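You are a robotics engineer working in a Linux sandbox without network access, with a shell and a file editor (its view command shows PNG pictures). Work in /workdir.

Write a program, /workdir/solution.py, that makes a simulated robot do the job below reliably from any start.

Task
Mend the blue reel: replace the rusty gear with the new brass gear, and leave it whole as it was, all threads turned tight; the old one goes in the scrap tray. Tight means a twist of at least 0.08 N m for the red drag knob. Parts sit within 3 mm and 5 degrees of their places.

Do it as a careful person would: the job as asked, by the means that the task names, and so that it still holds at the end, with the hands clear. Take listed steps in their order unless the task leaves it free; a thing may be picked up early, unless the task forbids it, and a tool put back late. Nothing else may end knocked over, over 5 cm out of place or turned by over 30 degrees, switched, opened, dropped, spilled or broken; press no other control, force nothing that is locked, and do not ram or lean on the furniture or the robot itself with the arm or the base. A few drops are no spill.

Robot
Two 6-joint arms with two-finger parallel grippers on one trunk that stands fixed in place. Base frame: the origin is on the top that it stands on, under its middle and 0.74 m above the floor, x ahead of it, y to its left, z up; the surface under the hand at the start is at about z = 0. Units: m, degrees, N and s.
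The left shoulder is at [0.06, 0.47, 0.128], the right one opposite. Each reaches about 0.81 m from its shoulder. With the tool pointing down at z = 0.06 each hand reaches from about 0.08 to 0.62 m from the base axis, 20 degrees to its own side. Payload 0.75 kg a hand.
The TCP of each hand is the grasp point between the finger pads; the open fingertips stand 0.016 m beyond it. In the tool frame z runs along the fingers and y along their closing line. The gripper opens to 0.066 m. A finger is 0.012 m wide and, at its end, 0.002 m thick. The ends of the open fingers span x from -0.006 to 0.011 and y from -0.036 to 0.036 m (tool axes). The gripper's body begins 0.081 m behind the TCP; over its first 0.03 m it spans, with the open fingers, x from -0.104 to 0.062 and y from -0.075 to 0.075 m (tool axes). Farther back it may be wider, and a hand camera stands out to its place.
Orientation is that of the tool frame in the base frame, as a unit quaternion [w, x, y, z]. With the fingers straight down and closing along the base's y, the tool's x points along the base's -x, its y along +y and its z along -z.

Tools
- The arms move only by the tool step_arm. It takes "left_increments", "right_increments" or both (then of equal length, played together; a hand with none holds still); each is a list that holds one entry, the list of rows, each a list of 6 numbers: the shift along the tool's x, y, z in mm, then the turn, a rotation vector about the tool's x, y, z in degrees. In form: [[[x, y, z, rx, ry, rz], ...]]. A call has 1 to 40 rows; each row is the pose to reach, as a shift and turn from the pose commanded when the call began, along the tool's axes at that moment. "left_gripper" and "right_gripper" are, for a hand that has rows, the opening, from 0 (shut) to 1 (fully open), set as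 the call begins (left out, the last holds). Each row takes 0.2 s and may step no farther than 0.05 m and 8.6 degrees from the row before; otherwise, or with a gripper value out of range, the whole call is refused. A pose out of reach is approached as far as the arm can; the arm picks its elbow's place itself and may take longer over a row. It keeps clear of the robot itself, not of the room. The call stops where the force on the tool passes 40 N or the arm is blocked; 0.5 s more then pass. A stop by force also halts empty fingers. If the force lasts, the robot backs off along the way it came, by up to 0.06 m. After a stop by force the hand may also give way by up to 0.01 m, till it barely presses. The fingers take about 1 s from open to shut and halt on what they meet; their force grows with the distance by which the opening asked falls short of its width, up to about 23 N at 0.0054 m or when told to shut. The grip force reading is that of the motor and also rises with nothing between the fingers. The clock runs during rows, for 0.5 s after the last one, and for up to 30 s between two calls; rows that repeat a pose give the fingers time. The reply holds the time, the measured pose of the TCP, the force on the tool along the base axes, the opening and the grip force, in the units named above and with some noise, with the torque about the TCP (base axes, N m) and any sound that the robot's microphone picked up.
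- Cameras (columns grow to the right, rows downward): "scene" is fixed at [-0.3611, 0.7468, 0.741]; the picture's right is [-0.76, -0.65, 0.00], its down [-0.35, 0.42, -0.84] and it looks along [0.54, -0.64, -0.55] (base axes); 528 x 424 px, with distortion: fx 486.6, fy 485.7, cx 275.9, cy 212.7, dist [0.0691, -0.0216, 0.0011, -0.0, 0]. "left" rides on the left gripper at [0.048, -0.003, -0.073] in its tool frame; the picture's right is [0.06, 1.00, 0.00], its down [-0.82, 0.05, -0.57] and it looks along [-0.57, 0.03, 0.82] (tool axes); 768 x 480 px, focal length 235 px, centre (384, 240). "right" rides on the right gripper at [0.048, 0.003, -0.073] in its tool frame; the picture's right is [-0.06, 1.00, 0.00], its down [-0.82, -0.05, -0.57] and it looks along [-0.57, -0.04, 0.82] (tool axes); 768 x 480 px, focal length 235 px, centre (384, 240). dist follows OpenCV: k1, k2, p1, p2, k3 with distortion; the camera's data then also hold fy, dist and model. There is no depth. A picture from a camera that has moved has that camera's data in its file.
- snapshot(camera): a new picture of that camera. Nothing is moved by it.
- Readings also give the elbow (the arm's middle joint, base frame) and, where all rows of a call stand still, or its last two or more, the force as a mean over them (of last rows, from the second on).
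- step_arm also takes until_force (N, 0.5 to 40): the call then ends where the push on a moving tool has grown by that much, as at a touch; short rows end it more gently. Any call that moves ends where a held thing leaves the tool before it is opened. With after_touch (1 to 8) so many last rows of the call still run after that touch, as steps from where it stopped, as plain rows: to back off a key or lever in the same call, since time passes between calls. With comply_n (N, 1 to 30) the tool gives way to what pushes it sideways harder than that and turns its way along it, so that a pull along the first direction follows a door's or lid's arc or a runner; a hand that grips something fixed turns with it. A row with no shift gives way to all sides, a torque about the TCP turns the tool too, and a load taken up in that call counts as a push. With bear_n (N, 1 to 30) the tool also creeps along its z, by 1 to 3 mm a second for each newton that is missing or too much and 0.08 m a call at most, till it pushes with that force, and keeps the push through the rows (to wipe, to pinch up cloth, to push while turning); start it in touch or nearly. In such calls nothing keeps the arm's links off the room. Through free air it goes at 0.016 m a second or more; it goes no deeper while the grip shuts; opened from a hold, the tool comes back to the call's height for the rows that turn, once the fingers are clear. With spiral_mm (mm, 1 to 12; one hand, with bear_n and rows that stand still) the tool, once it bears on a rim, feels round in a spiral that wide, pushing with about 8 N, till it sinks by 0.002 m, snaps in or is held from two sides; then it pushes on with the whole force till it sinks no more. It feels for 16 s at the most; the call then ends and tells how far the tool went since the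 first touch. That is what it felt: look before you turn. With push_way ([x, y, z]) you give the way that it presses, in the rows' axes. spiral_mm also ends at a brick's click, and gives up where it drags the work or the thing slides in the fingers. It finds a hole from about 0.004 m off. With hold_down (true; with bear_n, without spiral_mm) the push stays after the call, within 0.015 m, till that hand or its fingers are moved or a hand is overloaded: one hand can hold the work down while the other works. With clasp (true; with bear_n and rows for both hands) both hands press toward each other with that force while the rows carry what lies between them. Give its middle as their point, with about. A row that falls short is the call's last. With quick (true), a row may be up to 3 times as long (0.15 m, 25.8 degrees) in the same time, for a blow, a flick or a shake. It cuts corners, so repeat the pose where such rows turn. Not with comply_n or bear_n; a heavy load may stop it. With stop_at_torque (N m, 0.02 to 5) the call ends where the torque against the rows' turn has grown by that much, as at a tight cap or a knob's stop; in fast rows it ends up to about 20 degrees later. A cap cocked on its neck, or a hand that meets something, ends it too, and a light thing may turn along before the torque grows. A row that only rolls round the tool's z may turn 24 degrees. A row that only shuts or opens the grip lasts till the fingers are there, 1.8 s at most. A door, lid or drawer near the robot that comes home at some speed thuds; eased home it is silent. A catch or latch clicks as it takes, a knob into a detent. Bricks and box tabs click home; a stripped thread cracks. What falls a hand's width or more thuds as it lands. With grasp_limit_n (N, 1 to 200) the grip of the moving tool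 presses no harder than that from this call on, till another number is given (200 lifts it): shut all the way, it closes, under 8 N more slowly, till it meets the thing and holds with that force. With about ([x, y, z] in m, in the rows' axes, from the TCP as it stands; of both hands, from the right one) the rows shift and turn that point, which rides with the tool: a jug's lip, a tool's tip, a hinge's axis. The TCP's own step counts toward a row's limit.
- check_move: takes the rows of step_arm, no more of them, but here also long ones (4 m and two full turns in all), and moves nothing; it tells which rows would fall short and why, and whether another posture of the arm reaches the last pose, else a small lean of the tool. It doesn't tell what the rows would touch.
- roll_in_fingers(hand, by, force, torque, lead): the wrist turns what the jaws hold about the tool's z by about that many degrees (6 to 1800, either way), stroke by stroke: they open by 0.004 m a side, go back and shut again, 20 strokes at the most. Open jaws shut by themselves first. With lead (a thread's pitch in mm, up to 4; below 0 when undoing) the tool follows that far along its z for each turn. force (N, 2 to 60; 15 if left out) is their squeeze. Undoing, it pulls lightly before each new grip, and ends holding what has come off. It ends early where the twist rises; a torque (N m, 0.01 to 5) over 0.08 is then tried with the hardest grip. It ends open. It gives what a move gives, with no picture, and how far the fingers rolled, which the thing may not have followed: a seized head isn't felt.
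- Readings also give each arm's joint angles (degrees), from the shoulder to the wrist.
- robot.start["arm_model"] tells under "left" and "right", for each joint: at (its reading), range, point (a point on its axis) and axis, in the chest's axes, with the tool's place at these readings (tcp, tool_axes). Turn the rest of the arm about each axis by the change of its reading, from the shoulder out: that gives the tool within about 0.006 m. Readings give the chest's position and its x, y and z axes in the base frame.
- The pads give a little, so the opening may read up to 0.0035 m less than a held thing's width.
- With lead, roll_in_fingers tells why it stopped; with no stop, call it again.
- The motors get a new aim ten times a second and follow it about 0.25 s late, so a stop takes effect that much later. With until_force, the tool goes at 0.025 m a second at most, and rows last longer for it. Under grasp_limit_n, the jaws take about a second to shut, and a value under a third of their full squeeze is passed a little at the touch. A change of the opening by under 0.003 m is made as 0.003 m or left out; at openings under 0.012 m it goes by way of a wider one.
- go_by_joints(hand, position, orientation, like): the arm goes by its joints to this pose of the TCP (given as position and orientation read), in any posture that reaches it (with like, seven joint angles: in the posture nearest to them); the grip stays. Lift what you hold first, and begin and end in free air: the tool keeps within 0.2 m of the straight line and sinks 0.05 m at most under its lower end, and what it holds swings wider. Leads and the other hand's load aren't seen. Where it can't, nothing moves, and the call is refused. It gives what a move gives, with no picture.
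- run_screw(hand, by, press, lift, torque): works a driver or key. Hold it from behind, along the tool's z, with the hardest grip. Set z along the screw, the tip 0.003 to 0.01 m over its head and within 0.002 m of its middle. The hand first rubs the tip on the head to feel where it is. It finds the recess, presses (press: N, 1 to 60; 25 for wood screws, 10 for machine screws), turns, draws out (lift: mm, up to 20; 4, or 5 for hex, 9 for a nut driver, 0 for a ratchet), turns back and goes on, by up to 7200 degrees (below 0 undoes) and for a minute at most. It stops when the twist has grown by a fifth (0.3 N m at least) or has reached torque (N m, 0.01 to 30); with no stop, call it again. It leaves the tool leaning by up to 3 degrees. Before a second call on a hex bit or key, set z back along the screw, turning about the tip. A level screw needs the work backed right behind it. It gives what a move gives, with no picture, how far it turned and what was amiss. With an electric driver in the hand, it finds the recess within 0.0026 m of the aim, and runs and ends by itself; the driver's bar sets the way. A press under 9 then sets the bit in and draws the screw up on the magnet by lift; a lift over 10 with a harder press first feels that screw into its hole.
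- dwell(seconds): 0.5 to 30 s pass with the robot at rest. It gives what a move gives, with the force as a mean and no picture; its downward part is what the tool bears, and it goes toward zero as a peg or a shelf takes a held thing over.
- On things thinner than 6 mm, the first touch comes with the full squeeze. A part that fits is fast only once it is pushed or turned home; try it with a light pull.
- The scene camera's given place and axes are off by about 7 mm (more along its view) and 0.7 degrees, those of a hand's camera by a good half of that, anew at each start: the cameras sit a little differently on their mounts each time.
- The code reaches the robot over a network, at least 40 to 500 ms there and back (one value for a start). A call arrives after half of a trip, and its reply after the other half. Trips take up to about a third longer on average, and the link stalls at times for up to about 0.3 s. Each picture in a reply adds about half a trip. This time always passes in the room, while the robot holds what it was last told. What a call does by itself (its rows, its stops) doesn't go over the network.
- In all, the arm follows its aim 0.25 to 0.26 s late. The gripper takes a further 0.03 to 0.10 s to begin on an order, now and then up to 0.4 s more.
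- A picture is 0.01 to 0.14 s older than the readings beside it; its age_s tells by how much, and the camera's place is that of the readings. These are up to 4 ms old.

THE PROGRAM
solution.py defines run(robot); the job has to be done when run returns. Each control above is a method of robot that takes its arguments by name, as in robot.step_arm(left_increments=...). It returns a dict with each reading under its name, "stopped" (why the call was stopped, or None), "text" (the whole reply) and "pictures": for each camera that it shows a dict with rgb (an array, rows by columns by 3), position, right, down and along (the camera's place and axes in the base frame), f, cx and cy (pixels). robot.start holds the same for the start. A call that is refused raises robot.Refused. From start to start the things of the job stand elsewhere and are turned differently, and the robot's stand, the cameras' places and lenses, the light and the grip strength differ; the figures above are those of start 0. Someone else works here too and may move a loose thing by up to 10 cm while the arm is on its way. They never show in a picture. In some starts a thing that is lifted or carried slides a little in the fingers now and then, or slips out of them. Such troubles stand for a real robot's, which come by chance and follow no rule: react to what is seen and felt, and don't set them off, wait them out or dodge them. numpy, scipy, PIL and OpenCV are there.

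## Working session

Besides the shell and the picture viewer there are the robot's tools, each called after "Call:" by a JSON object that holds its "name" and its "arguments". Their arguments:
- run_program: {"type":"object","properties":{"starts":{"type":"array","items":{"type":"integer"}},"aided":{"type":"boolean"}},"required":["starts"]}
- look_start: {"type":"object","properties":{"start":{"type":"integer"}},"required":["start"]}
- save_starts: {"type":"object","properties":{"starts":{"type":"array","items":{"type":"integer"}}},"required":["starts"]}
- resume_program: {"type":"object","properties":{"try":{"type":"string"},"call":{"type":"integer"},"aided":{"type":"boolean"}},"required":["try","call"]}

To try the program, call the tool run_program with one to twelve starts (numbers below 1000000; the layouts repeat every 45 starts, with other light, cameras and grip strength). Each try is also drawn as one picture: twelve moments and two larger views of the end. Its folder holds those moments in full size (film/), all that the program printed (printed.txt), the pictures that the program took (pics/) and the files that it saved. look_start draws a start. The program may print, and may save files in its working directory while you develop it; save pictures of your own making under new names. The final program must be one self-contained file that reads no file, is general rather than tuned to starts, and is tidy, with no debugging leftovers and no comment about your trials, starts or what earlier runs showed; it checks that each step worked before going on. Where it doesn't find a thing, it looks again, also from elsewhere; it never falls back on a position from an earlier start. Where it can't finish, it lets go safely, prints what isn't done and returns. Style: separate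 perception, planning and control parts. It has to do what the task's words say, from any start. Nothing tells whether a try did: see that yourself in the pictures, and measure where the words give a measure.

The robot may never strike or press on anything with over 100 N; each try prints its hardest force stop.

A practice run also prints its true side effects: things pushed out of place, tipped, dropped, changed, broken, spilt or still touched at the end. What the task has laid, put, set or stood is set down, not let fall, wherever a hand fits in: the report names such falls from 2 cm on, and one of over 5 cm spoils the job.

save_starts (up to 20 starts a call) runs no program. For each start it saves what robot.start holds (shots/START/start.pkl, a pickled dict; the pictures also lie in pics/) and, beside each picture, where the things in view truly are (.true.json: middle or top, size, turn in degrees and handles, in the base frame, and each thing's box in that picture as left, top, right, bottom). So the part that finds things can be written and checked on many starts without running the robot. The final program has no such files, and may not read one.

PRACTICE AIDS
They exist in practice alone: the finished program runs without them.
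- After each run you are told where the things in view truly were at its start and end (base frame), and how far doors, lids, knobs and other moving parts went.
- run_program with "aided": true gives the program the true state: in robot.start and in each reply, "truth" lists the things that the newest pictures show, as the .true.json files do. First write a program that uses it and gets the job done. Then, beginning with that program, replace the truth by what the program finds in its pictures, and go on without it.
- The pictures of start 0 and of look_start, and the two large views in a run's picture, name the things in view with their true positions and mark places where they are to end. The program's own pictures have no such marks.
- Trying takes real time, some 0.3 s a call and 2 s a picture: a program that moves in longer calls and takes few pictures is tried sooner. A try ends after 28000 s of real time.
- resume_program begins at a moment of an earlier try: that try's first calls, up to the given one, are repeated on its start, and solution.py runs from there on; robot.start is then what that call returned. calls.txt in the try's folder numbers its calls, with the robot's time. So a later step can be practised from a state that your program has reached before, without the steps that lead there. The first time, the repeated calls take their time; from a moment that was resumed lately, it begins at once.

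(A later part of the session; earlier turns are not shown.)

```bash
cd /workdir && cat src/e_hand.py
```

```text
# =============================================================================
# Control: one arm with its gripper and camera
# =============================================================================

WAIST, SHOULDER, ELBOW, FOREARM, WRIST, ROLL = range(6)


def eased(count):
    """Parts of a way, one for each row, that start and end gently."""
    parts = np.arange(1, count + 1) / count
    return parts - 0.7 * np.sin(2 * np.pi * parts) / (2 * np.pi)


class Hand:
    """Moves an arm to true poses, making up for the friction of its joints."""

    FULL_GAP = 0.066
    TRAVEL_HEIGHT = 0.25

    def __init__(self, robot, side):
        self.robot, self.side = robot, side
        self.chain = Chain(robot.start, side)
        self.mirror = np.sign(self.chain.axes[WAIST, 2])
        self.model = ArmModel(self.chain)
        self.note(robot.start)
        self.aim = self.chain.pose(self.joints)     # the pose last commanded, in the motors' terms
        self.aim_known = False
        self.shut = False       # whether the fingers were last told to shut

    def note(self, reply):
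        w, x, y, z = reply[self.side + '_orientation']
        read = make_pose(Rotation.from_quat([x, y, z, w]).as_matrix(), reply[self.side + '_position'])
        self.joints = self.chain.refine(np.array(reply[self.side + '_joint angles'])[self.chain.moving], read)
        self.gap = reply[self.side + '_finger_gap']
        self.reply = reply

    @property
    def pose(self):
        return self.model.tool(self.joints)

    @property
    def position(self):
        return self.pose[:3, 3]

    @property
    def twist(self):
        """The torque (N m) with which the tool turns clockwise, as seen from above."""
        return -np.array(self.reply[self.side + '_ft_torque']) @ self.pose[:3, 2]

    def look(self):
        picture = self.robot.snapshot(camera=self.side)['pictures'][self.side]
        return View(picture, self.joints).correct(self.model)

    # ---- kinematics

    def bearing(self, point):
        """The heading at which the wrist stands straight over this point."""
        offset = np.asarray(point)[:2] - self.chain.shoulder[:2]
        return np.degrees(np.arctan2(offset[1], offset[0]))

    def over(self, position, lean=0.0, spin=0.0, sway=0.0):
        """The pose at this position with the fingers leaning away from the shoulder, then spun about themselves."""
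        return pointing_down(position, self.bearing(position), -lean, sway) @ pose_of([0, 0, 0, 0, 0, spin])

    def solve(self, pose):
        """The joint angles of the usual posture for a pose, or None."""
        bearing = self.bearing(pose[:3, 3])
        spin = (bearing - heading_of(pose) + 180) % 360 - 180
        joints = self.model.joints_for(pose, np.array([self.mirror * bearing, 10, 90, 0, 75, self.mirror * spin]))
        if joints is None or (np.minimum(joints - self.chain.limits[:, 0], self.chain.limits[:, 1] - joints) < 3).any():
            return None
        return joints if abs(joints[FOREARM]) < 70 and joints[ELBOW] > 25 else None

    def can_reach(self, pose):
        return self.solve(pose) is not None

    def is_stretched(self, pose):
        """Whether the elbow is so straight at a pose in reach that its friction reads as a large force."""
        return self.solve(pose)[ELBOW] < 45

    def can_go_to(self, pose):
        """Whether the pose is in reach and the way there keeps clear of the robot itself."""
        if not self.can_reach(pose):
            return False
        try:
            rows = self.rows_for([self.aim_for(joints) for joints in self.route(pose)[::-3][::-1]])
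            return 'fall short' not in self.robot.check_move(**{self.side + '_increments': [rows]})['text']
        except (Trouble, self.robot.Refused):
            return False

    def can_go_down_to(self, grasp):
        """Whether a grasp can be made from above, with some room to spare toward the shoulder."""
        postures = [self.solve(pose) for pose in (grasp, raised(grasp, HOVER), drawn_back(grasp, HOVER))]
        if any(joints is None for joints in postures):
            return False
        bends = np.array(postures)[:, WRIST]     # the arm loses its way where the wrist stands straight
        nearer = upright(turn('z', self.bearing(grasp[:3, 3])) @ [-0.008, 0, 0]) @ grasp
        return (bends.min() > 6 or bends.max() < -6) and self.can_go_to(nearer)

    def solve_leaning(self, pose):
        """Joint angles for a pose, with the fingers leaning more or less if it cannot be reached as it is."""
        across = turn('z', self.bearing(pose[:3, 3]))[:, 1]
        for lean in (0, 8, -8, 16, -16, 24, -24, 32, -32, 42, -42, 55):
            joints = self.solve(displaced(pose, np.r_[0, 0, 0, across * lean]))
            if joints is not None:
                return joints
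        raise Trouble(f'the {self.side} hand cannot reach {pose[:3, 3].round(3)}')

    def line(self, start, end, pace, guess):
        """Joint angles along a straight line; pace is the mean way a row."""
        step, path = difference(end, start), [guess]
        for part in eased(int(np.ceil(max(np.linalg.norm(step[:3]) * MM / pace, np.linalg.norm(step[3:]) / 4.5))) + 1):
            path.append(self.model.joints_for(displaced(start, step * part), path[-1]))
            if path[-1] is None:
                raise Trouble(f'the {self.side} hand cannot go straight to {end[:3, 3].round(3)}')
        return path[1:]

    def sweep(self, waypoints):
        """Joint angles that pass evenly from one waypoint to the next."""
        places = np.array([self.chain.pose(joints)[:3, 3] for joints in waypoints])
        rows = np.maximum(np.linalg.norm(np.diff(places, axis=0), axis=1) / 0.027,
                          np.abs(np.diff(waypoints, axis=0)).max(1) / 5.5)
        marks = np.r_[0, np.cumsum(rows + 1e-6)]
        at = eased(int(np.ceil(marks[-1])) + 1) * marks[-1]
        return list(np.transpose([np.interp(at, marks, angles) for angles in np.transpose(waypoints)]))

    def column(self, pose, height):
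        """Joint angles at steps straight over a pose, up to a height."""
        rise = height - pose[2, 3]
        count = int(np.ceil(rise / 0.04)) if rise > 2 * MM else 0
        return [self.solve_leaning(raised(pose, rise * step / count)) for step in range(1, count + 1)]

    def route(self, pose, height=TRAVEL_HEIGHT):
        """Joint angles that go up, across at a height that clears everything, and down to a pose."""
        up = [self.joints] + self.column(self.pose, height)
        down = self.column(pose, height)[::-1] + [self.solve_leaning(pose)]
        return [joints for leg in (up, [up[-1], down[0]], down) if len(leg) > 1 for joints in self.sweep(leg)]

    def arc_to(self, carried, target, free):
        """The joint angles that bring a point riding with the tool onto the target, by the free joints alone."""
        joints = self.joints.copy()
        for _ in range(4):
            pose, jacobian = self.chain.pose_and_jacobian(joints + self.model.offsets)
            point = apply(pose, carried)
            slopes = jacobian[:3] + np.radians(np.cross(jacobian[3:].T, point - pose[:3, 3])).T / MM
            joints[free] += np.linalg.lstsq(slopes[:, free], (target - point) / MM, rcond=None)[0]
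        return joints

    # ---- commands

    def aim_for(self, joints, way=0.0):
        """The aim that leaves the joints at these angles; way is +1, -1 or 0 as each rises, sinks or rests."""
        lever = np.radians(np.linalg.norm((self.chain.pose(joints)[:3, 3] - self.chain.shoulder)[:2])) / MM
        rising = np.array([-0.18, 0.105 * lever - 0.62, -0.13, -0.18, -0.22, -0.20])
        sinking = np.array([0.16, 0.27 * lever + 0.30, 0.82, 0.17, 0.25, 0.22])
        return self.chain.pose(joints - (rising + sinking) / 2 - way * (rising - sinking) / 2)

    def anchor(self):
        """Command a whole pose in free air, so that later rows count from a known one."""
        aim = self.aim_for(self.joints)
        x, y, z, w = Rotation.from_matrix(aim[:3, :3]).as_quat()
        try:
            self.note(self.robot.go_by_joints(hand=self.side, position=aim[:3, 3].tolist(), orientation=[w, x, y, z],
                                              like=self.reply[self.side + '_joint angles']))
        except self.robot.Refused:
            return
        self.aim, self.aim_known = aim, True

    def rows_for(self, aims):
        """The aims as rows, whose turns go on counting beyond half a turn."""
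        rows = [np.zeros(6)]
        for aim in aims:
            row = step_of(inv(self.aim) @ aim)
            other_way = np.r_[row[:3], row[3:] - 360 * unit(row[3:] + 1e-9)]
            rows.append(min(row, other_way, key=lambda option: np.linalg.norm(option - rows[-1])))
        return [row.tolist() for row in rows[1:]]

    def send(self, aims, gap=None, **options):
        """Play the aims as rows, split as the robot demands; returns whether a stop that was asked for came."""
        rows, last = [], self.aim
        for aim in aims:
            step = step_of(inv(last) @ aim)
            longest_turn = 23.6 if np.abs(step[:5]).max() < 1e-6 else 8.4
            parts = int(np.ceil(max(np.linalg.norm(step[:3]) / 48, np.linalg.norm(step[3:]) / longest_turn, 1)))
            rows += [last @ pose_of(step * part / parts) for part in range(1, parts + 1)]
            last = aim
        if gap is not None:
            options[self.side + '_gripper'], self.shut = float(np.clip(gap / self.FULL_GAP, 0, 1)), gap == 0
        for first in range(0, len(rows), 40):
            batch = rows[first:first + 40]
            options[self.side + '_increments'] = [[step_of(inv(self.aim) @ aim).tolist() for aim in batch]]
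            try:
                self.note(self.robot.step_arm(**options))
            except self.robot.Refused as refusal:
                raise Trouble(f'a move of the {self.side} arm was refused: {refusal}') from refusal
            self.aim = batch[-1]
            if self.reply['stopped']:
                self.aim, self.aim_known = self.aim_for(self.joints), False
                if 'stop_at_torque' in options and 'torque' in self.reply['stopped']:
                    return True
                if 'force' in self.reply['stopped']:
                    raise Trouble(f'the {self.side} arm was stopped by force')
                raise Trouble(f"the {self.side} arm {self.reply['stopped']}")
        return False

    def play(self, path, **options):
        """Follow joint angles, leading each moving joint by its lag; a joint with next to no way rests."""
        aims, reached, way = [], self.joints, np.zeros(6)
        for joints in path:
            moving = (np.abs(joints - reached) > 0.08) | ((joints - reached) * way > 0)
            way = np.where(moving, np.sign(joints - reached), way)
            reached = np.where(moving, joints, reached)
            aims.append(self.aim_for(reached, way))
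        self.send(aims, **options)

    def move(self, *poses, pace=0.022, **options):
        """Go through the poses in straight lines."""
        path, start = [], self.pose
        for pose in poses:
            path += self.line(start, pose, pace, path[-1] if path else self.joints)
            start = pose
        self.play(path, **options)

    def feel_way(self, pose):
        """Go straight to a pose by short stages, so that little is pressed or pushed; returns whether the way was free."""
        start, step = self.pose, difference(pose, self.pose)
        for part in np.linspace(0, 1, int(np.linalg.norm(step[:3]) / 22) + 2)[1:]:
            self.move(displaced(start, step * part), pace=0.01)
            if np.linalg.norm(displaced(start, step * part)[:3, 3] - self.position) > 7 * MM:
                return False
        return True

    def touch_down(self, pose):
        """Come down to a pose, and a little beyond it if need be, until the hand is borne."""
        for depth in (0, 0.003, 0.006):
            self.move(raised(pose, -depth), pace=0.005)
            if self.position[2] > pose[2, 3] - depth + 2 * MM:
                return

    def rise(self, height=TRAVEL_HEIGHT, back=0.0):
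        """Go up to a height, after drawing back so far along the fingers."""
        start = drawn_back(self.pose, back)
        waypoints = ([self.solve_leaning(start)] if back else []) + self.column(start, height)
        if waypoints:
            self.play(self.sweep([self.joints] + waypoints))

    def travel(self, pose, height=TRAVEL_HEIGHT, **options):
        """Go by the route to a pose in free air."""
        if not self.aim_known:
            self.rise(height)
            self.anchor()
        route = self.route(pose, height)
        self.play(route, **options)
        if np.linalg.norm(self.model.tool(route[-1])[:3, 3] - self.position) > 4 * MM:
            self.anchor()

    def reach(self, pose, tolerance):
        """Come down to a pose within a sideways tolerance; after a miss, come down again with it allowed for."""
        goal = pose
        self.move(goal, pace=0.012)
        for attempt in range(4):
            miss = difference(pose, self.pose)[:3]
            if np.linalg.norm(miss[:2]) * MM < tolerance and (-2.8 if attempt else -1.4) < miss[2] < 2 + 0.3 * attempt:
                return
            if np.linalg.norm(miss) > 6 or (miss[2] < -2.8 and self.position[2] - goal[2, 3] > 6 * MM):
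                raise Trouble(f'something is in the way of the {self.side} hand')
            goal = displaced(goal, np.r_[0.8 * miss[:2], (0.8 if miss[2] < 0 else 0.4) * miss[2], 0, 0, 0])
            self.move(raised(goal, 0.014), goal, pace=0.007)

    def relax(self):
        """Stop pressing and creeping."""
        self.send([self.aim_for(self.joints)] * 2)

    def settle(self):
        """Let the fingers come to rest, as they do after a part has slipped out."""
        self.note(self.robot.dwell(seconds=1.0))

    def set_gap(self, gap, relax=False):
        """Open or shut the fingers while the arm rests."""
        self.send([self.aim_for(self.joints) if relax else self.aim] * 3, gap=gap)

    def roll_by(self, angle, step=23.5, **options):
        """Turn the wrist alone, clockwise as seen from above; returns whether a stop that was asked for came."""
        angles = np.linspace(0, angle, int(np.ceil(abs(angle) / step)) + 2)[1:]
        return self.send([self.aim @ pose_of([0, 0, 0, 0, 0, a]) for a in angles], **options)

    def roll_to(self, angle, **options):
        return self.roll_by(angle - self.mirror * self.joints[ROLL], **options)

    def line_up(self, carried, target, tolerance=0.45 * MM):
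        """Set waist and wrist so that the shoulder alone lowers a carried point onto the target.

        Joints stick and then jump, so each setting is made with a run-up and is checked by the readings."""
        run_up, lever = np.array([0.9, 0, 0, 0, -1.6, 0]), np.array([7.5, 0, 0, 0, 3.7, 0]) * MM
        trim = np.zeros(6)
        for attempt in range(8):
            wanted = self.arc_to(carried, target, [WAIST, SHOULDER, WRIST])
            amiss = np.abs((self.joints - wanted) * lever) > tolerance * (1 + 0.15 * max(attempt - 3, 0))
            if not amiss.any():
                return
            goal, way = np.where(amiss, wanted + trim, self.joints), np.sign(run_up) * amiss
            self.send([self.aim_for(goal - run_up * amiss, -way)] * 2
                      + [self.aim_for(goal - run_up * amiss * left, way) for left in (0.55, 0.2, 0.05, 0)])
            trim -= 0.6 * np.clip(self.joints - wanted, -0.5, 0.5) * amiss

    def dip(self, carried, target):
        """Lower a carried point toward the target by the shoulder alone; returns the height that it gets to."""
        self.play(np.linspace(self.joints, self.arc_to(carried, target, [SHOULDER]), 6)[1:])
        return apply(self.pose, carried)[2]
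```

```bash
cd /workdir && cat src/f_worker.py
```

```text
# =============================================================================
# Control: what one hand can do with the parts
# =============================================================================

# Viewpoints over each half of the bench: x, y, z, lean, spin and sway.
SURVEY = {'right': [(0.30, -0.51, 0.28, -5, 0, 0), (0.21, -0.36, 0.29, -20, 0, 0), (0.13, -0.30, 0.28, -10, 55, 10),
                    (0.22, -0.22, 0.29, 22, 0, 0), (0.28, -0.28, 0.30, 0, -75, -10), (0.27, -0.15, 0.31, 10, -70, 8),
                    (0.12, -0.18, 0.27, -5, 60, -8)],
          'left': [(0.24, 0.37, 0.27, -20, 0, 0), (0.11, 0.28, 0.26, -25, 0, 8), (0.14, 0.17, 0.26, 10, -55, 10),
                   (0.29, 0.25, 0.27, 0, 65, -10), (0.30, 0.14, 0.30, 15, 55, 0), (0.28, 0.06, 0.30, 25, -30, -8),
                   (0.22, 0.10, 0.28, 15, -70, 0)]}
# Viewpoints round the knob: back toward the shoulder, up, lean and spin.
ROUND_KNOB = {'right': [(0.0, 0.075, 0, 75), (0.03, 0.06, 20, 0), (0.0, 0.075, -8, -75), (0.0, 0.05, 0, 0)],
              'left': [(0.03, 0.075, 25, 60), (0.03, 0.075, 25, -60), (0.01, 0.075, 30, -20), (0.02, 0.055, 22, 0)]}
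REST = {'right': (0.22, -0.36, 0.29), 'left': (0.24, 0.36, 0.28)}
BENCH_MIDDLE = np.array([0.18, 0.0, 0.0])
KNOB_HEIGHT = 0.16          # of the knob's foot over the bench, on the whole reel
STROKE = 165                # how far the wrist rolls to either side
STROKE_LEAD = 0.9 * MM      # how far the knob travels in one stroke
THREAD = 6 * MM             # how far it rises till it is free
TIGHT_TWIST = 0.17          # N m as read: the 0.08 asked for, the wrist's friction and a margin
FIRM_TWIST = 0.25           # N m as read, from which no more readings are needed
DIP_PATTERN = [(0, 0), (1.8, 0), (-1.8, 0), (0, 1.8), (0, -1.8), (2, 2), (-2, -2), (2, -2), (-2, 2), (3.6, 0), (-3.6, 0)]


@dataclass
class Place:
    """Where a part lies."""
    pose: np.ndarray
    side: str               # the hand that knows it
    heading: float = None   # that of the hand, if it has stood the part there
    close: bool = False     # whether the pose comes from close views


class Worker:
    """One hand with what it has seen. Each hand measures for itself, as the arms' errors differ."""

    def __init__(self, robot, side, places):
        self.hand = Hand(robot, side)
        self.places = places    # the parts that lie about, shared by both hands
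        self.hints = {}         # where the parts would lie, should they go missing
        self.bench = self.points = self.room = self.cradle = self.tray = None
        self.tip = None         # the shaft's tip
        self.reel = None        # the reel as last seen, till the hand touches or leaves it
        self.lean = 0           # how far the fingers must lean to work at the reel
        self.load = None        # the part in the fingers
        self.held = None        # its pose in the tool frame
        self.held_lean = 0      # the lean of the fingers at which it stands
        self.held_well = True   # whether it stood when it was taken, and has not turned since
        self.failed = []        # the poses at which taking or setting down has failed since it last worked

    # ---- looking

    def travel(self, pose, height=None):
        """Go to a pose in free air, with the load or else with open fingers."""
        load = apply(self.held, circle(self.load.radius)) if self.load else np.zeros((0, 3))
        height = height or (choose_height(self.hand, self.room, pose, load)[0] if self.room else Hand.TRAVEL_HEIGHT)
        self.reel = None
        self.hand.travel(pose, height, gap=None if self.load else Hand.FULL_GAP)

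    def look_from(self, pose, height=None):
        self.travel(pose, height)
        return self.hand.look()

    def look_round(self, shift=(0, 0, 0)):
        hand = self.hand
        return [self.look_from(hand.over(np.add(viewpoint[:3], shift), *viewpoint[3:])) for viewpoint in SURVEY[hand.side]]

    def survey(self, other=None):
        """Calibrate the arm, map the bench and find the reel; the other hand's points help with the map."""
        hand, views = self.hand, []
        for shift in ((0, 0, 0), (-0.02, 0.02, 0.02), (0.01, -0.02, 0.03)):
            views += self.look_round(shift)
            points = calibrate(hand.model, views)
            knob, score = search_outlines(KNOB.outlines, views, BENCH_MIDDLE + KNOB_HEIGHT * UP, 0.25, 3)
            if len(points) >= 20 and score > KNOB.good_fit:
                break
        else:
            raise Trouble(f'the {hand.side} camera does not find the reel')
        back = -turn('z', hand.bearing(knob))[:, 0]
        near = [self.look_from(hand.over(knob + way * back + up * UP, lean, spin), 0.2)
                for way, up, lean, spin in ROUND_KNOB[hand.side]]
        self.points = calibrate(hand.model, views + near)
        knob, score = fit_outlines(KNOB.outlines, near, upright(knob), 0.012, 0.004)
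        if score < KNOB.good_fit:
            raise Trouble(f'the {hand.side} camera does not make out the drag knob')
        self.tip = knob[:3, 3] + KNOB.seat * UP
        self.lean = next(lean for lean in (0, 22, 28, 34)
                         if lean == 34 or hand.can_reach(hand.over(self.tip + 0.07 * UP, lean - 2)))
        borrowed = np.zeros((0, 3)) if other is None else other.points[other.points[:, 2] > 0.015] + self.tip - other.tip
        self.bench = Bench(views + near, np.r_[self.points, borrowed])
        self.cradle, self.room = self.bench.find_cradle(self.tip), Room(self.bench)
        self.free_room()

    def view_reel(self, height):
        """Three views of the shaft from between the open fingers, which stand this high over its tip."""
        hand = self.hand
        pose = raised(hand.over(self.tip, self.lean) @ upright([0, 0, -0.015]), height) @ pose_of([0, 0, 0, 0, 0, -45])
        at_reel = span(hand.position, self.tip) < 0.02
        views = [self.look_from(pose, pose[2, 3] if at_reel else None)]
        for angle in (90, -45):
            hand.roll_by(angle)
            views.append(hand.look())
        return views

    def see_reel(self):
        """The reel as it is now. It lies loose in its cradle, so it is measured anew after each touch."""
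        for height, radius in ((0.02, 0.008), (0.03, 0.025), (0.02, 0.008), (0.08, 0.11), (0.02, 0.012)):
            if self.reel is None:
                reel = read_reel(self.view_reel(height), self.tip, radius)
                if reel:
                    self.tip, self.reel = reel.tip, reel if height < 0.025 else None
        if self.reel is None:
            raise Trouble(f'the {self.hand.side} camera does not make out the reel')
        return self.reel

    def see_tray(self):
        """Find the tray anew, as it stands loose; returns the views of it."""
        hand, bench = self.hand, self.bench
        half = np.array(REST[hand.side])
        tray = self.tray or bench.find_tray(bench.views, half, 0.32, self.tip)[0]
        for _ in range(3):
            views = [self.look_from(hand.over(np.r_[tray.middle[:2], 0.22], 0, spin)) for spin in (-80, 80)]
            found, score = bench.find_tray(views, tray.middle, 0.13, self.tip)
            if score > Tray.GOOD_FIT and span(found.middle, tray.middle) < 0.04:
                self.tray = found
                return views
            tray = found if score > Tray.GOOD_FIT else bench.find_tray(self.look_round(), half, 0.32, self.tip)[0]
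        raise Trouble('the scrap tray is not to be seen')

    def known_things(self):
        """Upright cylinders (middle, radius, extent) round the parts that lie about."""
        return [(part.middle(place.pose), part.radius + part.height / 4 * (tilt_of(place.pose) > FALLEN),
                 part.extent(place.pose)) for part, place in self.places.items()]

    def free_room(self, freed=None):
        """The room over the bench as it is now, with a cylinder left out if need be."""
        self.cradle.tip, self.cradle.spool_on = self.tip, SPOOL not in self.places
        self.room.update(self.cradle, self.tray, self.known_things(), freed)
        return self.room

    def spot(self, part, views):
        """The foot of the part if the views show it standing on the bench, or None."""
        centre = np.r_[(BENCH_MIDDLE + REST[self.hand.side])[:2] / 2, self.bench.level]
        foot, score = search_outlines(part.outlines, views, centre, 0.35, 2)
        return foot if score > part.good_fit else None

    def orbit(self, point):
        """Close views of what lies under a point, from several sides; none if there is no room for that."""
        poses = choose_orbit(self.hand, self.free_room(), point)
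        views = [self.look_from(pose) for pose in poses if len(poses) > 2 and self.hand.can_go_to(pose)]
        if views:
            self.room.carve(views)
        return views

    def likely_places(self, part):
        """Where a missing part may be: where it lay last, where something has come, where something looks like it."""
        if part in self.hints:
            yield self.hints.pop(part)
        count = len(SURVEY[self.hand.side]) + len(ROUND_KNOB[self.hand.side])
        views = [self.look_from(view.tool) for view in self.bench.views[-count:]]
        yield from self.bench.new_things(views, self.known_things() + [(self.tip - 0.027 * UP, SPOOL.radius, 0.037)])
        if SPOOL in self.places:
            yield self.tip - 0.058 * UP     # on the rotor
        foot = self.spot(part, views)
        if foot is not None:
            yield part.middle(upright(foot))

    def search(self, part):
        """Look for a part and note its place; returns whether it was found where this hand can take it."""
        for middle in self.likely_places(part):
            floor = self.cradle.floor_under(middle, self.bench.level)
            afloat = middle[2] - floor > part.radius + 0.014
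            taken = [thing[:2] for thing in self.known_things()] + [(np.zeros(3), TRUNK_RADIUS)]
            if afloat or any(span(middle, other) < radius for other, radius in taken):
                continue
            views = self.orbit(part.resting(middle, floor) + part.radius * UP)
            pose, score = fit_any_pose(part, views, part.resting(middle, floor)) if views else (None, 0)
            if score > part.fair_fit and self.cradle.distance(part.middle(pose)) > 0:
                pose = pose if tilt_of(pose) > FALLEN else part.lying(part.middle(pose), np.eye(3))
                if self.plan_grasp(part, pose):
                    self.places[part] = Place(pose, self.hand.side, close=True)
                    return True
        return False

    def examine(self, part, place, grasp):
        """The pose of a standing part, measured from close above a grasp."""
        poses = choose_viewpoints(self.hand, self.room, grasp)
        views = [self.look_from(poses[0])]
        for pose in poses[1:]:
            self.hand.move(pose)
            views.append(self.hand.look())
        pose, score = fit_outlines(part.outlines, views, upright(place.pose[:3, 3]), 0.012, 0.003 * (place.heading is None))
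        if part is BRASS_GEAR:
            leaning, score = fit_outlines(part.outlines, views, pose, 0.003, 0.002, 8)
            pose = leaning if tilt_of(leaning) > 6 else pose
        if score < part.good_fit:
            raise Trouble(f'the {part.name} is not where it was')
        return pose

    def see_held(self):
        """Measure where the load sits between the fingers; returns the camera's place in the tool frame."""
        view = self.hand.look()
        pose, score = fit_outlines(self.load.outlines, [view], self.hand.pose @ self.held, 0.007)
        if score < 0.7 * self.load.good_fit:
            self.held_well = False
            raise Trouble(f'the {self.load.name} does not sit in the fingers as it should')
        self.held = inv(self.hand.pose) @ pose
        return apply(inv(self.hand.pose), view.position)

    def load_has_shifted(self):
        """Whether the load no longer shows where it was measured between the fingers."""
        expected = self.hand.pose @ self.held
        pose, score = fit_outlines(self.load.outlines, [self.hand.look()], expected, 0.007)
        share = 0.95 if self.load is KNOB else 0.4      # the shaft rights the other parts as they slide down
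        return score < share * self.load.good_fit or span(pose[:3, 3], expected[:3, 3]) > 3 * MM

    # ---- taking

    def holds(self, part, askew=False):
        """Whether the fingers stand as far apart as the part is wide."""
        widths = part.width(np.linspace(0, askew, 20)) - 1.3 * MM
        return widths.min() - 2.5 * MM < self.hand.gap < widths.max() + 2.5 * MM

    def check_grip(self, part, askew=False):
        if not self.holds(part, askew):
            raise Trouble(f'the fingers do not hold the {part.name}')

    def plan_grasp(self, part, pose, heading=None):
        """The heading, lean and shift at which to take a part, or None."""
        room = self.free_room((part.middle(pose), part.radius, part.extent(pose)))
        return choose_grasp(self.hand, room, part, pose, self.lean, self.failed) if heading is None else (heading, self.lean)

    def grip(self, part, pose, grasp, tolerance):
        """Come down round a part with the opened fingers and shut them, which squares it unless it lies too askew."""
        hand, (heading, lean) = self.hand, grasp[:2]
        askew = askew_of(pose, heading) > SQUARING
        hand.reach(grasp_pose(part, pose, *grasp), tolerance)
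        hand.set_gap(0, relax=True)
        self.check_grip(part, askew)
        self.failed.clear()
        self.load, self.held_lean, self.held_well = part, lean, tilt_of(pose) < FALLEN
        if not askew:
            self.held_lean += pitch_of(pose, heading)
            pose = part.lying(part.middle(pose), turn('z', heading) @ turn('y', pitch_of(pose, heading)))
        self.held = inv(hand.pose) @ pose

    def pick_up(self, part):
        """Pick a part up from its place; returns whether it is held so that it can go onto the shaft."""
        hand, place = self.hand, self.places.pop(part)
        pose = place.pose if place.close else upright(place.pose[:3, 3])
        self.hints[part] = part.middle(pose)
        grasp = self.plan_grasp(part, pose, place.heading)
        if grasp is None:
            raise Trouble(f'the {hand.side} hand cannot get at the {part.name}')
        if place.close:
            self.travel(drawn_back(grasp_pose(part, pose, *grasp), HOVER))
        else:
            pose = self.examine(part, place, grasp_pose(part, pose, *grasp))
            hand.move(drawn_back(grasp_pose(part, pose, *grasp), HOVER))
        self.failed.append(grasp_pose(part, pose, *grasp))
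        hand.set_gap(choose_opening(self.room, part, pose, grasp) if place.close else part.opening)
        if not hand.feel_way(drawn_back(self.failed[-1], 0.02)):
            raise Trouble(f'something is in the way to the {part.name}')
        self.grip(part, pose, grasp, 2.2 * MM)
        hand.move(drawn_back(hand.pose, HOVER))
        self.check_grip(part, askew_of(pose, grasp[0]) > SQUARING)
        return grasp[1] == self.lean and tilt_of(pose) == 0

    def take_from_shaft(self, part):
        """Draw the uppermost part off the shaft."""
        hand, reel = self.hand, self.see_reel()
        foot = (reel.tip if part is SPOOL else reel.axis) + (reel.lift - part.seat) * UP
        self.reel = None
        hand.set_gap(part.opening)
        self.grip(part, upright(foot), (hand.bearing(self.tip), self.lean), 1.6 * MM)
        hand.move(raised(hand.pose, self.tip[2] + 0.018 - foot[2]), pace=0.007)
        self.check_grip(part)

    # ---- putting

    def holding(self, point, target, rotation):
        """The tool pose with this rotation that brings a point of the held part to the target."""
        return make_pose(rotation, target - rotation @ apply(self.held, point))

    def let_go(self, spare):
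        """Open the fingers by so much."""
        self.hand.relax()
        self.hand.set_gap(self.hand.gap + spare)
        self.load = None

    def set_down(self, foot, heading, lean):
        """Lower the load until it is borne, and let go; returns the point on which it rests."""
        hand, part = self.hand, self.load
        turned = pointing_down(np.zeros(3), heading, -lean)
        middle = foot + part.extent(turned @ self.held) * UP
        down = over_bench(self.holding(part.height / 2 * UP, middle, turned[:3, :3]), foot[2] - 0.002)
        self.travel(raised(down, HOVER))
        self.failed.append(down)
        if hand.feel_way(raised(down, 0.012)):
            hand.touch_down(down)
        excess = hand.position[2] - down[2, 3]
        # If it is borne too soon at a second place as well, it hangs lower in the fingers than was thought.
        if excess > 0.012 and len(self.failed) < 2:
            raise Trouble(f'something lies where the {part.name} should go')
        self.failed.clear()
        self.hints[part] = part.middle(hand.pose @ self.held)
        self.let_go(0.012)
        hand.move(raised(hand.pose, 0.025), pace=0.01)
        return np.r_[self.hints[part][:2], foot[2] + min(excess, 0)]

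    def put_aside(self):
        """Set the load on the bench: standing if the hand can lean so far, else turned as far as it can."""
        part, room = self.load, self.free_room()
        for leans in righting_leans(part, self.held_lean, self.lean):
            if spot := choose_place(self.hand, room, part, set(leans), self.failed):
                foot = self.set_down(*spot, leans[0])
                if self.held_well and abs(self.held_lean - leans[0]) < FALLEN:
                    self.places[part] = Place(upright(foot), self.hand.side, spot[1] if leans[1] == self.lean else None)
                return
        raise Trouble(f'there is no free place for the {part.name}')

    def put_in_tray(self):
        """Stand the load in the middle of the tray, and look whether it lies there."""
        part, tray = self.load, self.tray
        grasp = choose_grasp(self.hand, self.free_room(), part, upright(tray.middle), self.held_lean)
        if grasp is None:
            raise Trouble('the scrap tray is out of reach')
        foot = self.set_down(tray.middle, *grasp[:2])
        view = self.look_from(raised(grasp_pose(part, upright(foot), *grasp), HOVER), HOVER)
        pose, score = fit_outlines(part.outlines, [view], upright(foot), 0.02)
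        self.see_tray()
        if score < part.good_fit or self.tray.beyond(pose[:3, 3]) > -part.radius:
            raise Trouble(f'the {part.name} is not to be seen in the tray')
        self.places[part] = Place(pose, self.hand.side)

    def thread_on(self):
        """Find the shaft's tip with the load's bore and slip the bore over it."""
        hand, part = self.hand, self.load
        mouth = part.mouth * UP
        rotation = hand.over(self.tip, self.lean)[:3, :3]
        outward, sideways = turn('z', hand.bearing(self.tip))[:, :2].T
        self.travel(self.holding(np.zeros(3), self.tip + 0.018 * UP, rotation))
        self.check_grip(part)
        camera = self.see_held()

        # Set down beside the bore first: that tells how high the part is held.
        carried, beside = apply(self.held, mouth), self.tip + 0.0045 * sideways
        hand.move(self.holding(mouth, beside + 0.008 * UP, rotation), pace=0.01)
        excess = hand.dip(carried, beside - 0.006 * UP) - self.tip[2] + 0.4 * MM
        if excess < -0.004:
            raise Trouble(f'the {part.name} does not meet the shaft')
        sight = hand.pose[:3, :3] @ (apply(self.held, part.height / 2 * UP) - camera)
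        self.held = inv(hand.pose) @ upright(-sight * excess / sight[2]) @ hand.pose @ self.held
        carried = apply(self.held, mouth)

        for along, across in DIP_PATTERN:
            target = self.tip + (along * outward + across * sideways) * MM
            hand.move(raised(hand.pose, 0.011), self.holding(mouth, target + 0.007 * UP, rotation), pace=0.008)
            hand.line_up(carried, target)
            if hand.dip(carried, target - 0.007 * UP) < self.tip[2] - 0.0027:
                break
        else:
            raise Trouble(f'the {part.name} does not go onto the shaft')
        if self.load_has_shifted():
            self.held_well = False
            hand.move(raised(hand.pose, 0.025), pace=0.008)
            raise Trouble(f'the {part.name} has slid off the shaft')

    def slide_home(self, part):
        """Slide the held part down the shaft to its seat."""
        hand, seat = self.hand, self.tip[2] - part.seat
        for push in (0.002, 0.005, 0.009):
            hand.move(raised(hand.pose, seat - push - apply(hand.pose, self.held[:3, 3])[2]), pace=0.006)
            if apply(hand.pose, self.held[:3, 3])[2] < seat + 0.002:
                return
        raise Trouble(f'the {part.name} sticks on the shaft')

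    def leave_reel(self):
        """Let go of what is on the shaft and rise clear of it."""
        self.let_go(0.014)
        self.hand.move(raised(self.hand.pose, max(self.tip[2] + 0.035 - self.hand.position[2], 0.005)), pace=0.014)

    def put_on_shaft(self):
        part = self.load
        self.thread_on()
        if part is not KNOB:
            self.slide_home(part)
        self.leave_reel()

    # ---- the drag knob

    def take_knob(self, lift, angle):
        """Grip the knob, which stands so far over its seat, with the wrist on its axis and rolled to an angle."""
        hand = self.hand
        hand.set_gap(2 * KNOB.radius + 0.012)
        hand.roll_to(angle)
        grasp = pointing_down(self.tip + (0.7 * lift - KNOB.seat + KNOB.hold + PAD[2]) * UP, heading_of(hand.pose))
        miss = difference(hand.pose, grasp)[:3] * MM
        amiss = np.linalg.norm(miss[:2]) > 1.9 * MM or abs(miss[2]) > 1.4 * MM + 0.25 * lift
        if amiss:
            hand.move(raised(grasp, 0.012), pace=0.008)
            hand.reach(grasp, 1.4 * MM)
        hand.set_gap(0, relax=amiss)
        self.reel = None
        self.check_grip(KNOB)

    def unscrew_knob(self):
        """Turn the knob past the end of its thread."""
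        lift = max(self.see_reel().lift, 0)
        for stroke in range(int(np.ceil((THREAD - lift) / STROKE_LEAD)) + 1):
            self.take_knob(min(lift + stroke * STROKE_LEAD, THREAD), STROKE)
            self.hand.roll_to(-STROKE)
        self.leave_reel()

    def run_knob_down(self):
        """Screw the knob on, slowly toward the end, until its twist rises."""
        lift = self.see_reel().lift
        for _ in range(int(lift / STROKE_LEAD) + 3):
            self.take_knob(max(lift, 0), -STROKE)
            if self.hand.roll_to(STROKE, step=23.5 if lift > 2.5 * MM else 6, stop_at_torque=0.12):
                break
            lift -= STROKE_LEAD
        self.leave_reel()

    def tighten_knob(self):
        """Turn the knob by small steps until it is tight; returns whether it became so."""
        self.take_knob(max(self.see_reel().lift, 0), -30)
        twists, tight = [0.0], False
        while not tight and len(twists) < 45:
            self.hand.roll_by(1.3)
            twists.append(self.hand.twist)
            tight = np.mean(twists[-2:]) > FIRM_TWIST or min(twists[-5:]) > TIGHT_TWIST
        self.hand.set_gap(2 * KNOB.radius + 0.004)
        self.leave_reel()
        return tight

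    # ---- after a step

    def clear_tip(self, part):
        """Take a part away that has been left cocked on the shaft's tip."""
        middle = self.tip + (part.height / 2 - part.mouth) * UP
        views = self.orbit(middle + part.radius * UP)
        if not views or (part is not KNOB and fit_outlines(
                part.outlines, views, upright(self.tip - part.seat * UP), 0.004)[1] > part.good_fit):
            return
        pose, score = fit_any_pose(part, views, middle)
        if score > part.fair_fit and (tilt_of(pose) > 10 or span(apply(pose, part.mouth * UP), self.tip) > 0.004):
            self.places[part] = Place(pose, self.hand.side, close=True)
            self.pick_up(part)
            self.put_aside()

    def recover(self):
        """Get back to empty fingers in free air: a load is set aside, a part on the shaft is left there."""
        hand, part = self.hand, self.load
        self.reel = None
        hand.settle()
        if part is None:
            self.let_go(0.014 * hand.shut)
            return hand.rise(back=0.04 * (hand.position[2] < 0.1))
        mouth = apply(hand.pose @ self.held, part.mouth * UP)
        at_reel = span(mouth, self.tip) < 0.03 and mouth[2] > self.tip[2] - 0.08
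        if at_reel and hand.gap < 0.008:
            if hand.gap > 0.003:        # the fingers have shut on the shaft and may have lifted the reel
                hand.move(raised(hand.pose, -0.01), pace=0.004)
            self.let_go(0.03)
            hand.rise()
            self.clear_tip(part)
        elif hand.gap < 0.003:
            self.load, self.hints[part] = None, np.r_[mouth[:2], self.bench.level]
            hand.rise(back=0.04 * (hand.position[2] < 0.1))
        elif at_reel and mouth[2] < self.tip[2] - 0.004:
            self.leave_reel()
        else:
            self.held_well &= self.holds(part)
            hand.rise()
            self.put_aside()

    def rest(self):
        self.travel(self.hand.over(REST[self.hand.side], -10))
```

```bash
cd /workdir && cat src/g_job.py; grep -n "def fit_outlines" -A45 src/*.py; cat tmp/h1.py
```

```text
# =============================================================================
# The job
# =============================================================================

OLD_PARTS = (RUSTY_GEAR, BEARING, SPOOL, KNOB)
NEW_PARTS = (BRASS_GEAR, BEARING, SPOOL, KNOB)


class Repair:
    """The stages of the job. Each looks how things stand, so it can be begun again after a trouble."""

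    ATTEMPTS, REPEATS = 12, 4

    def __init__(self, robot):
        self.places = {}
        self.right, self.left = Worker(robot, 'right', self.places), Worker(robot, 'left', self.places)
        self.busy = self.left

    def use(self, worker):
        """Go on with this hand; the other one is parked first."""
        if worker is not self.busy:
            self.busy.rest()
            self.busy = worker
        return worker

    def locate(self, part):
        """The hand that knows or finds where the part lies."""
        def rank(one):
            return len(one.failed) > 1, part not in one.hints, one is not self.busy

        for worker in sorted((self.right, self.left), key=rank):
            if part not in self.places:
                self.use(worker).search(part)
        if part not in self.places:
            raise Trouble(f'the {part.name} is not to be seen where a hand can take it')
        return self.right if self.places[part].side == 'right' else self.left

    def fetch(self, part):
        """The hand that has picked the part up so that it can go onto the shaft; it is taken anew as need be."""
        for _ in range(6):
            worker = self.use(self.locate(part))
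            worker.see_reel()
            if worker.pick_up(part):
                return worker
            worker.put_aside()
        raise Trouble(f'the {part.name} cannot be stood up')

    def survey(self):
        if self.right.bench is None:
            self.use(self.right).survey()
        if self.right.tray is None:
            self.use(self.right).see_tray()
        self.use(self.left).survey(self.right)
        foot = self.left.spot(BRASS_GEAR, self.left.bench.views)
        if foot is not None:
            self.places[BRASS_GEAR] = Place(upright(foot), 'left')

    def unscrew_knob(self):
        right = self.use(self.right)
        if right.see_reel().count == WHOLE:
            right.unscrew_knob()
            if right.see_reel().lift < THREAD - 1.5 * MM:
                raise Trouble('the drag knob has not come loose')

    def strip_reel(self):
        while True:
            count = self.use(self.right).see_reel().count
            for part in OLD_PARTS[max(count, 1):]:
                self.locate(part)
            if count <= 1:
                return
            self.use(self.right).take_from_shaft(OLD_PARTS[count - 1])
            self.right.put_aside()

    def scrap_rusty_gear(self):
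        if self.use(self.right).see_reel().count == 0 and self.locate(RUSTY_GEAR) is self.left:
            self.fetch(RUSTY_GEAR).put_on_shaft()       # the left hand cannot reach the tray
        right = self.use(self.right)
        right.see_tray()
        if RUSTY_GEAR in self.places:
            self.fetch(RUSTY_GEAR)
        else:
            right.take_from_shaft(RUSTY_GEAR)
        right.put_in_tray()

    def build_reel(self):
        while (count := self.use(self.right).see_reel().count) < WHOLE:
            self.fetch(NEW_PARTS[count]).put_on_shaft()

    def screw_knob_tight(self):
        self.build_reel()
        right = self.right
        right.run_knob_down()
        if right.see_reel().lift > 2 * MM:
            raise Trouble('the drag knob has not gone all the way down')
        if not right.tighten_knob():
            raise Trouble('the drag knob is not tight yet')
        if right.see_reel().count < WHOLE:
            raise Trouble('the drag knob is not on the reel')

    def persist(self, stage):
        """Do a stage, beginning it again after each trouble unless that keeps coming back; returns whether it got done."""
        troubles = []
        while len(troubles) < self.ATTEMPTS and max(map(troubles.count, troubles), default=0) < self.REPEATS:
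            try:
                if troubles:
                    self.busy.recover()
                stage()
                return True
            except (Trouble, ValueError, cv2.error) as trouble:
                print(f'Trouble: {trouble}.')
                troubles.append(str(trouble))
        return False

    def withdraw(self):
        """Leave the work with empty hands clear of everything."""
        if self.busy.load or self.busy.reel is None:
            self.busy.recover()
        self.busy.rest()


def run(robot):
    repair = Repair(robot)
    stages = [('find the reel', repair.survey),
              ('unscrew the drag knob', repair.unscrew_knob),
              ('take the reel apart', repair.strip_reel),
              ('put the rusty gear in the scrap tray', repair.scrap_rusty_gear),
              ('put the reel together with the brass gear', repair.build_reel),
              ('turn the drag knob tight', repair.screw_knob_tight)]
    while stages and repair.persist(stages[0][1]):
        stages.pop(0)
    repair.persist(repair.withdraw)
    print('Not done: ' + '; '.join(name for name, _ in stages) + '.' if stages else 'The reel is mended.')
src/c_parts.py:99:def fit_outlines(outlines, views, guess, radius, height_spread=0.0, tilt_spread=0.0):
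src/c_parts.py-100-    """The pose of a part whose foot is within the radius of the guessed pose, and how well it fits."""
src/c_parts.py-101-    foot, rotation = guess[:3, 3], guess[:3, :3]
src/c_parts.py-102-
src/c_parts.py-103-    def scores_of(steps, reach):
src/c_parts.py-104-        tilts = Rotation.from_rotvec(np.c_[steps[:, 3:], 0 * steps[:, 3]], degrees=True).as_matrix()
src/c_parts.py-105-        feet, rotations = foot + steps[:, :3] @ rotation.T, rotation @ tilts
src/c_parts.py-106-        return np.mean([outline_scores(outlines, view, feet, rotations, reach) for view in views], 0), feet, rotations
src/c_parts.py-107-
src/c_parts.py-108-    pixel = min(np.linalg.norm(view.position - foot) for view in views) / views[0].focal[0]
src/c_parts.py-109-    grid = np.pad(disc_grid(radius, 1.5 * pixel), ((0, 0), (0, 2)))
src/c_parts.py-110-    grid = np.concatenate([grid + [0, 0, level * height_spread, 0, 0] for level in ((-1, 0, 1) if height_spread else (0,))])
src/c_parts.py-111-    best = grid[np.concatenate([scores_of(steps, 1.6)[0] for steps in np.array_split(grid, len(grid) // 5000 + 1)]).argmax()]
src/c_parts.py-112-    shape = np.diag([1.5 * pixel, 1.5 * pixel, height_spread / 2, tilt_spread, tilt_spread])
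src/c_parts.py-113-    random = np.random.default_rng(0)
src/c_parts.py-114-    for round_ in range(18 if tilt_spread else 10):
src/c_parts.py-115-        draws = random.standard_normal((100, 5)) @ shape.T
src/c_parts.py-116-        steps = best + np.r_[draws, -draws]
src/c_parts.py-117-        leaders = steps[np.argsort(-scores_of(steps, 1.6 if round_ < 3 else 1.0)[0])[:30]]
src/c_parts.py-118-        values, axes = np.linalg.eigh((leaders - best).T @ (leaders - best) / len(leaders))
src/c_parts.py-119-        best, shape = leaders.mean(0), axes * np.sqrt(np.maximum(values, 0)) * 1.15
src/c_parts.py-120-    score, feet, rotations = scores_of(best[None], 1.0)
src/c_parts.py-121-    return make_pose(rotations[0], feet[0]), score[0]
src/c_parts.py-122-
src/c_parts.py-123-
src/c_parts.py-124-@dataclass(frozen=True, eq=False)
src/c_parts.py-125-class Part:
src/c_parts.py-126-    """A part of the reel. Heights count from its foot."""
src/c_parts.py-127-    name: str
src/c_parts.py-128-    radius: float
src/c_parts.py-129-    height: float
src/c_parts.py-130-    hold: float         # the height at which the pads take it when it stands
src/c_parts.py-131-    waist: float        # and when it has fallen over
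src/c_parts.py-132-    seat: float         # how far below the shaft's tip its foot lies when fitted
src/c_parts.py-133-    mouth: float        # the height at which its bore begins
src/c_parts.py-134-    outlines: tuple     # those that show when it stands
src/c_parts.py-135-    good_fit: float     # the score from which they count as seen
src/c_parts.py-136-    all_round: tuple    # the outlines that show from any side
src/c_parts.py-137-    fair_fit: float     # the score from which those count as seen
src/c_parts.py-138-    reversible: bool = False
src/c_parts.py-139-
src/c_parts.py-140-    @property
src/c_parts.py-141-    def opening(self):
src/c_parts.py-142-        return min(2 * self.radius + 0.018, 0.066)
src/c_parts.py-143-
src/c_parts.py-144-    def middle(self, pose):
exec(open('/workdir/tmp/off.py').read())
import re
for r in ['050_start%d'%n for n in (142,144,131,121,219,138,139,134)]+['045_start%d'%n for n in (117,120,215,216,217,218,219,224)]:
    run='/workdir/runs/'+r; fits=pickle.load(open(run+'/fits.pkl','rb')); log=open(run+'/log.txt').read()
    for tag,ids,a,res in fits:
        if tag.endswith('see_held'):
            v=load_view(run,ids[0]); part=min((KNOB,SPOOL,BEARING,BRASS_GEAR),key=lambda p:abs(2*p.radius-0.0013-v.gap))
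            m=re.search(r'views \[%d\].*?dip stays (\S+)'%ids[0],log,re.S)
            out=[]
            for hs in (0,0.003):
                p,s=fit_outlines(part.outlines,[v],a[0],0.007,hs); out.append(f'{((p[:3,3]-a[0][:3,3])*1e3).round(1)} {s:.2f}')
            print(part.name[:5],r,'stays',m and m.group(1),*out,sep='  ')
```

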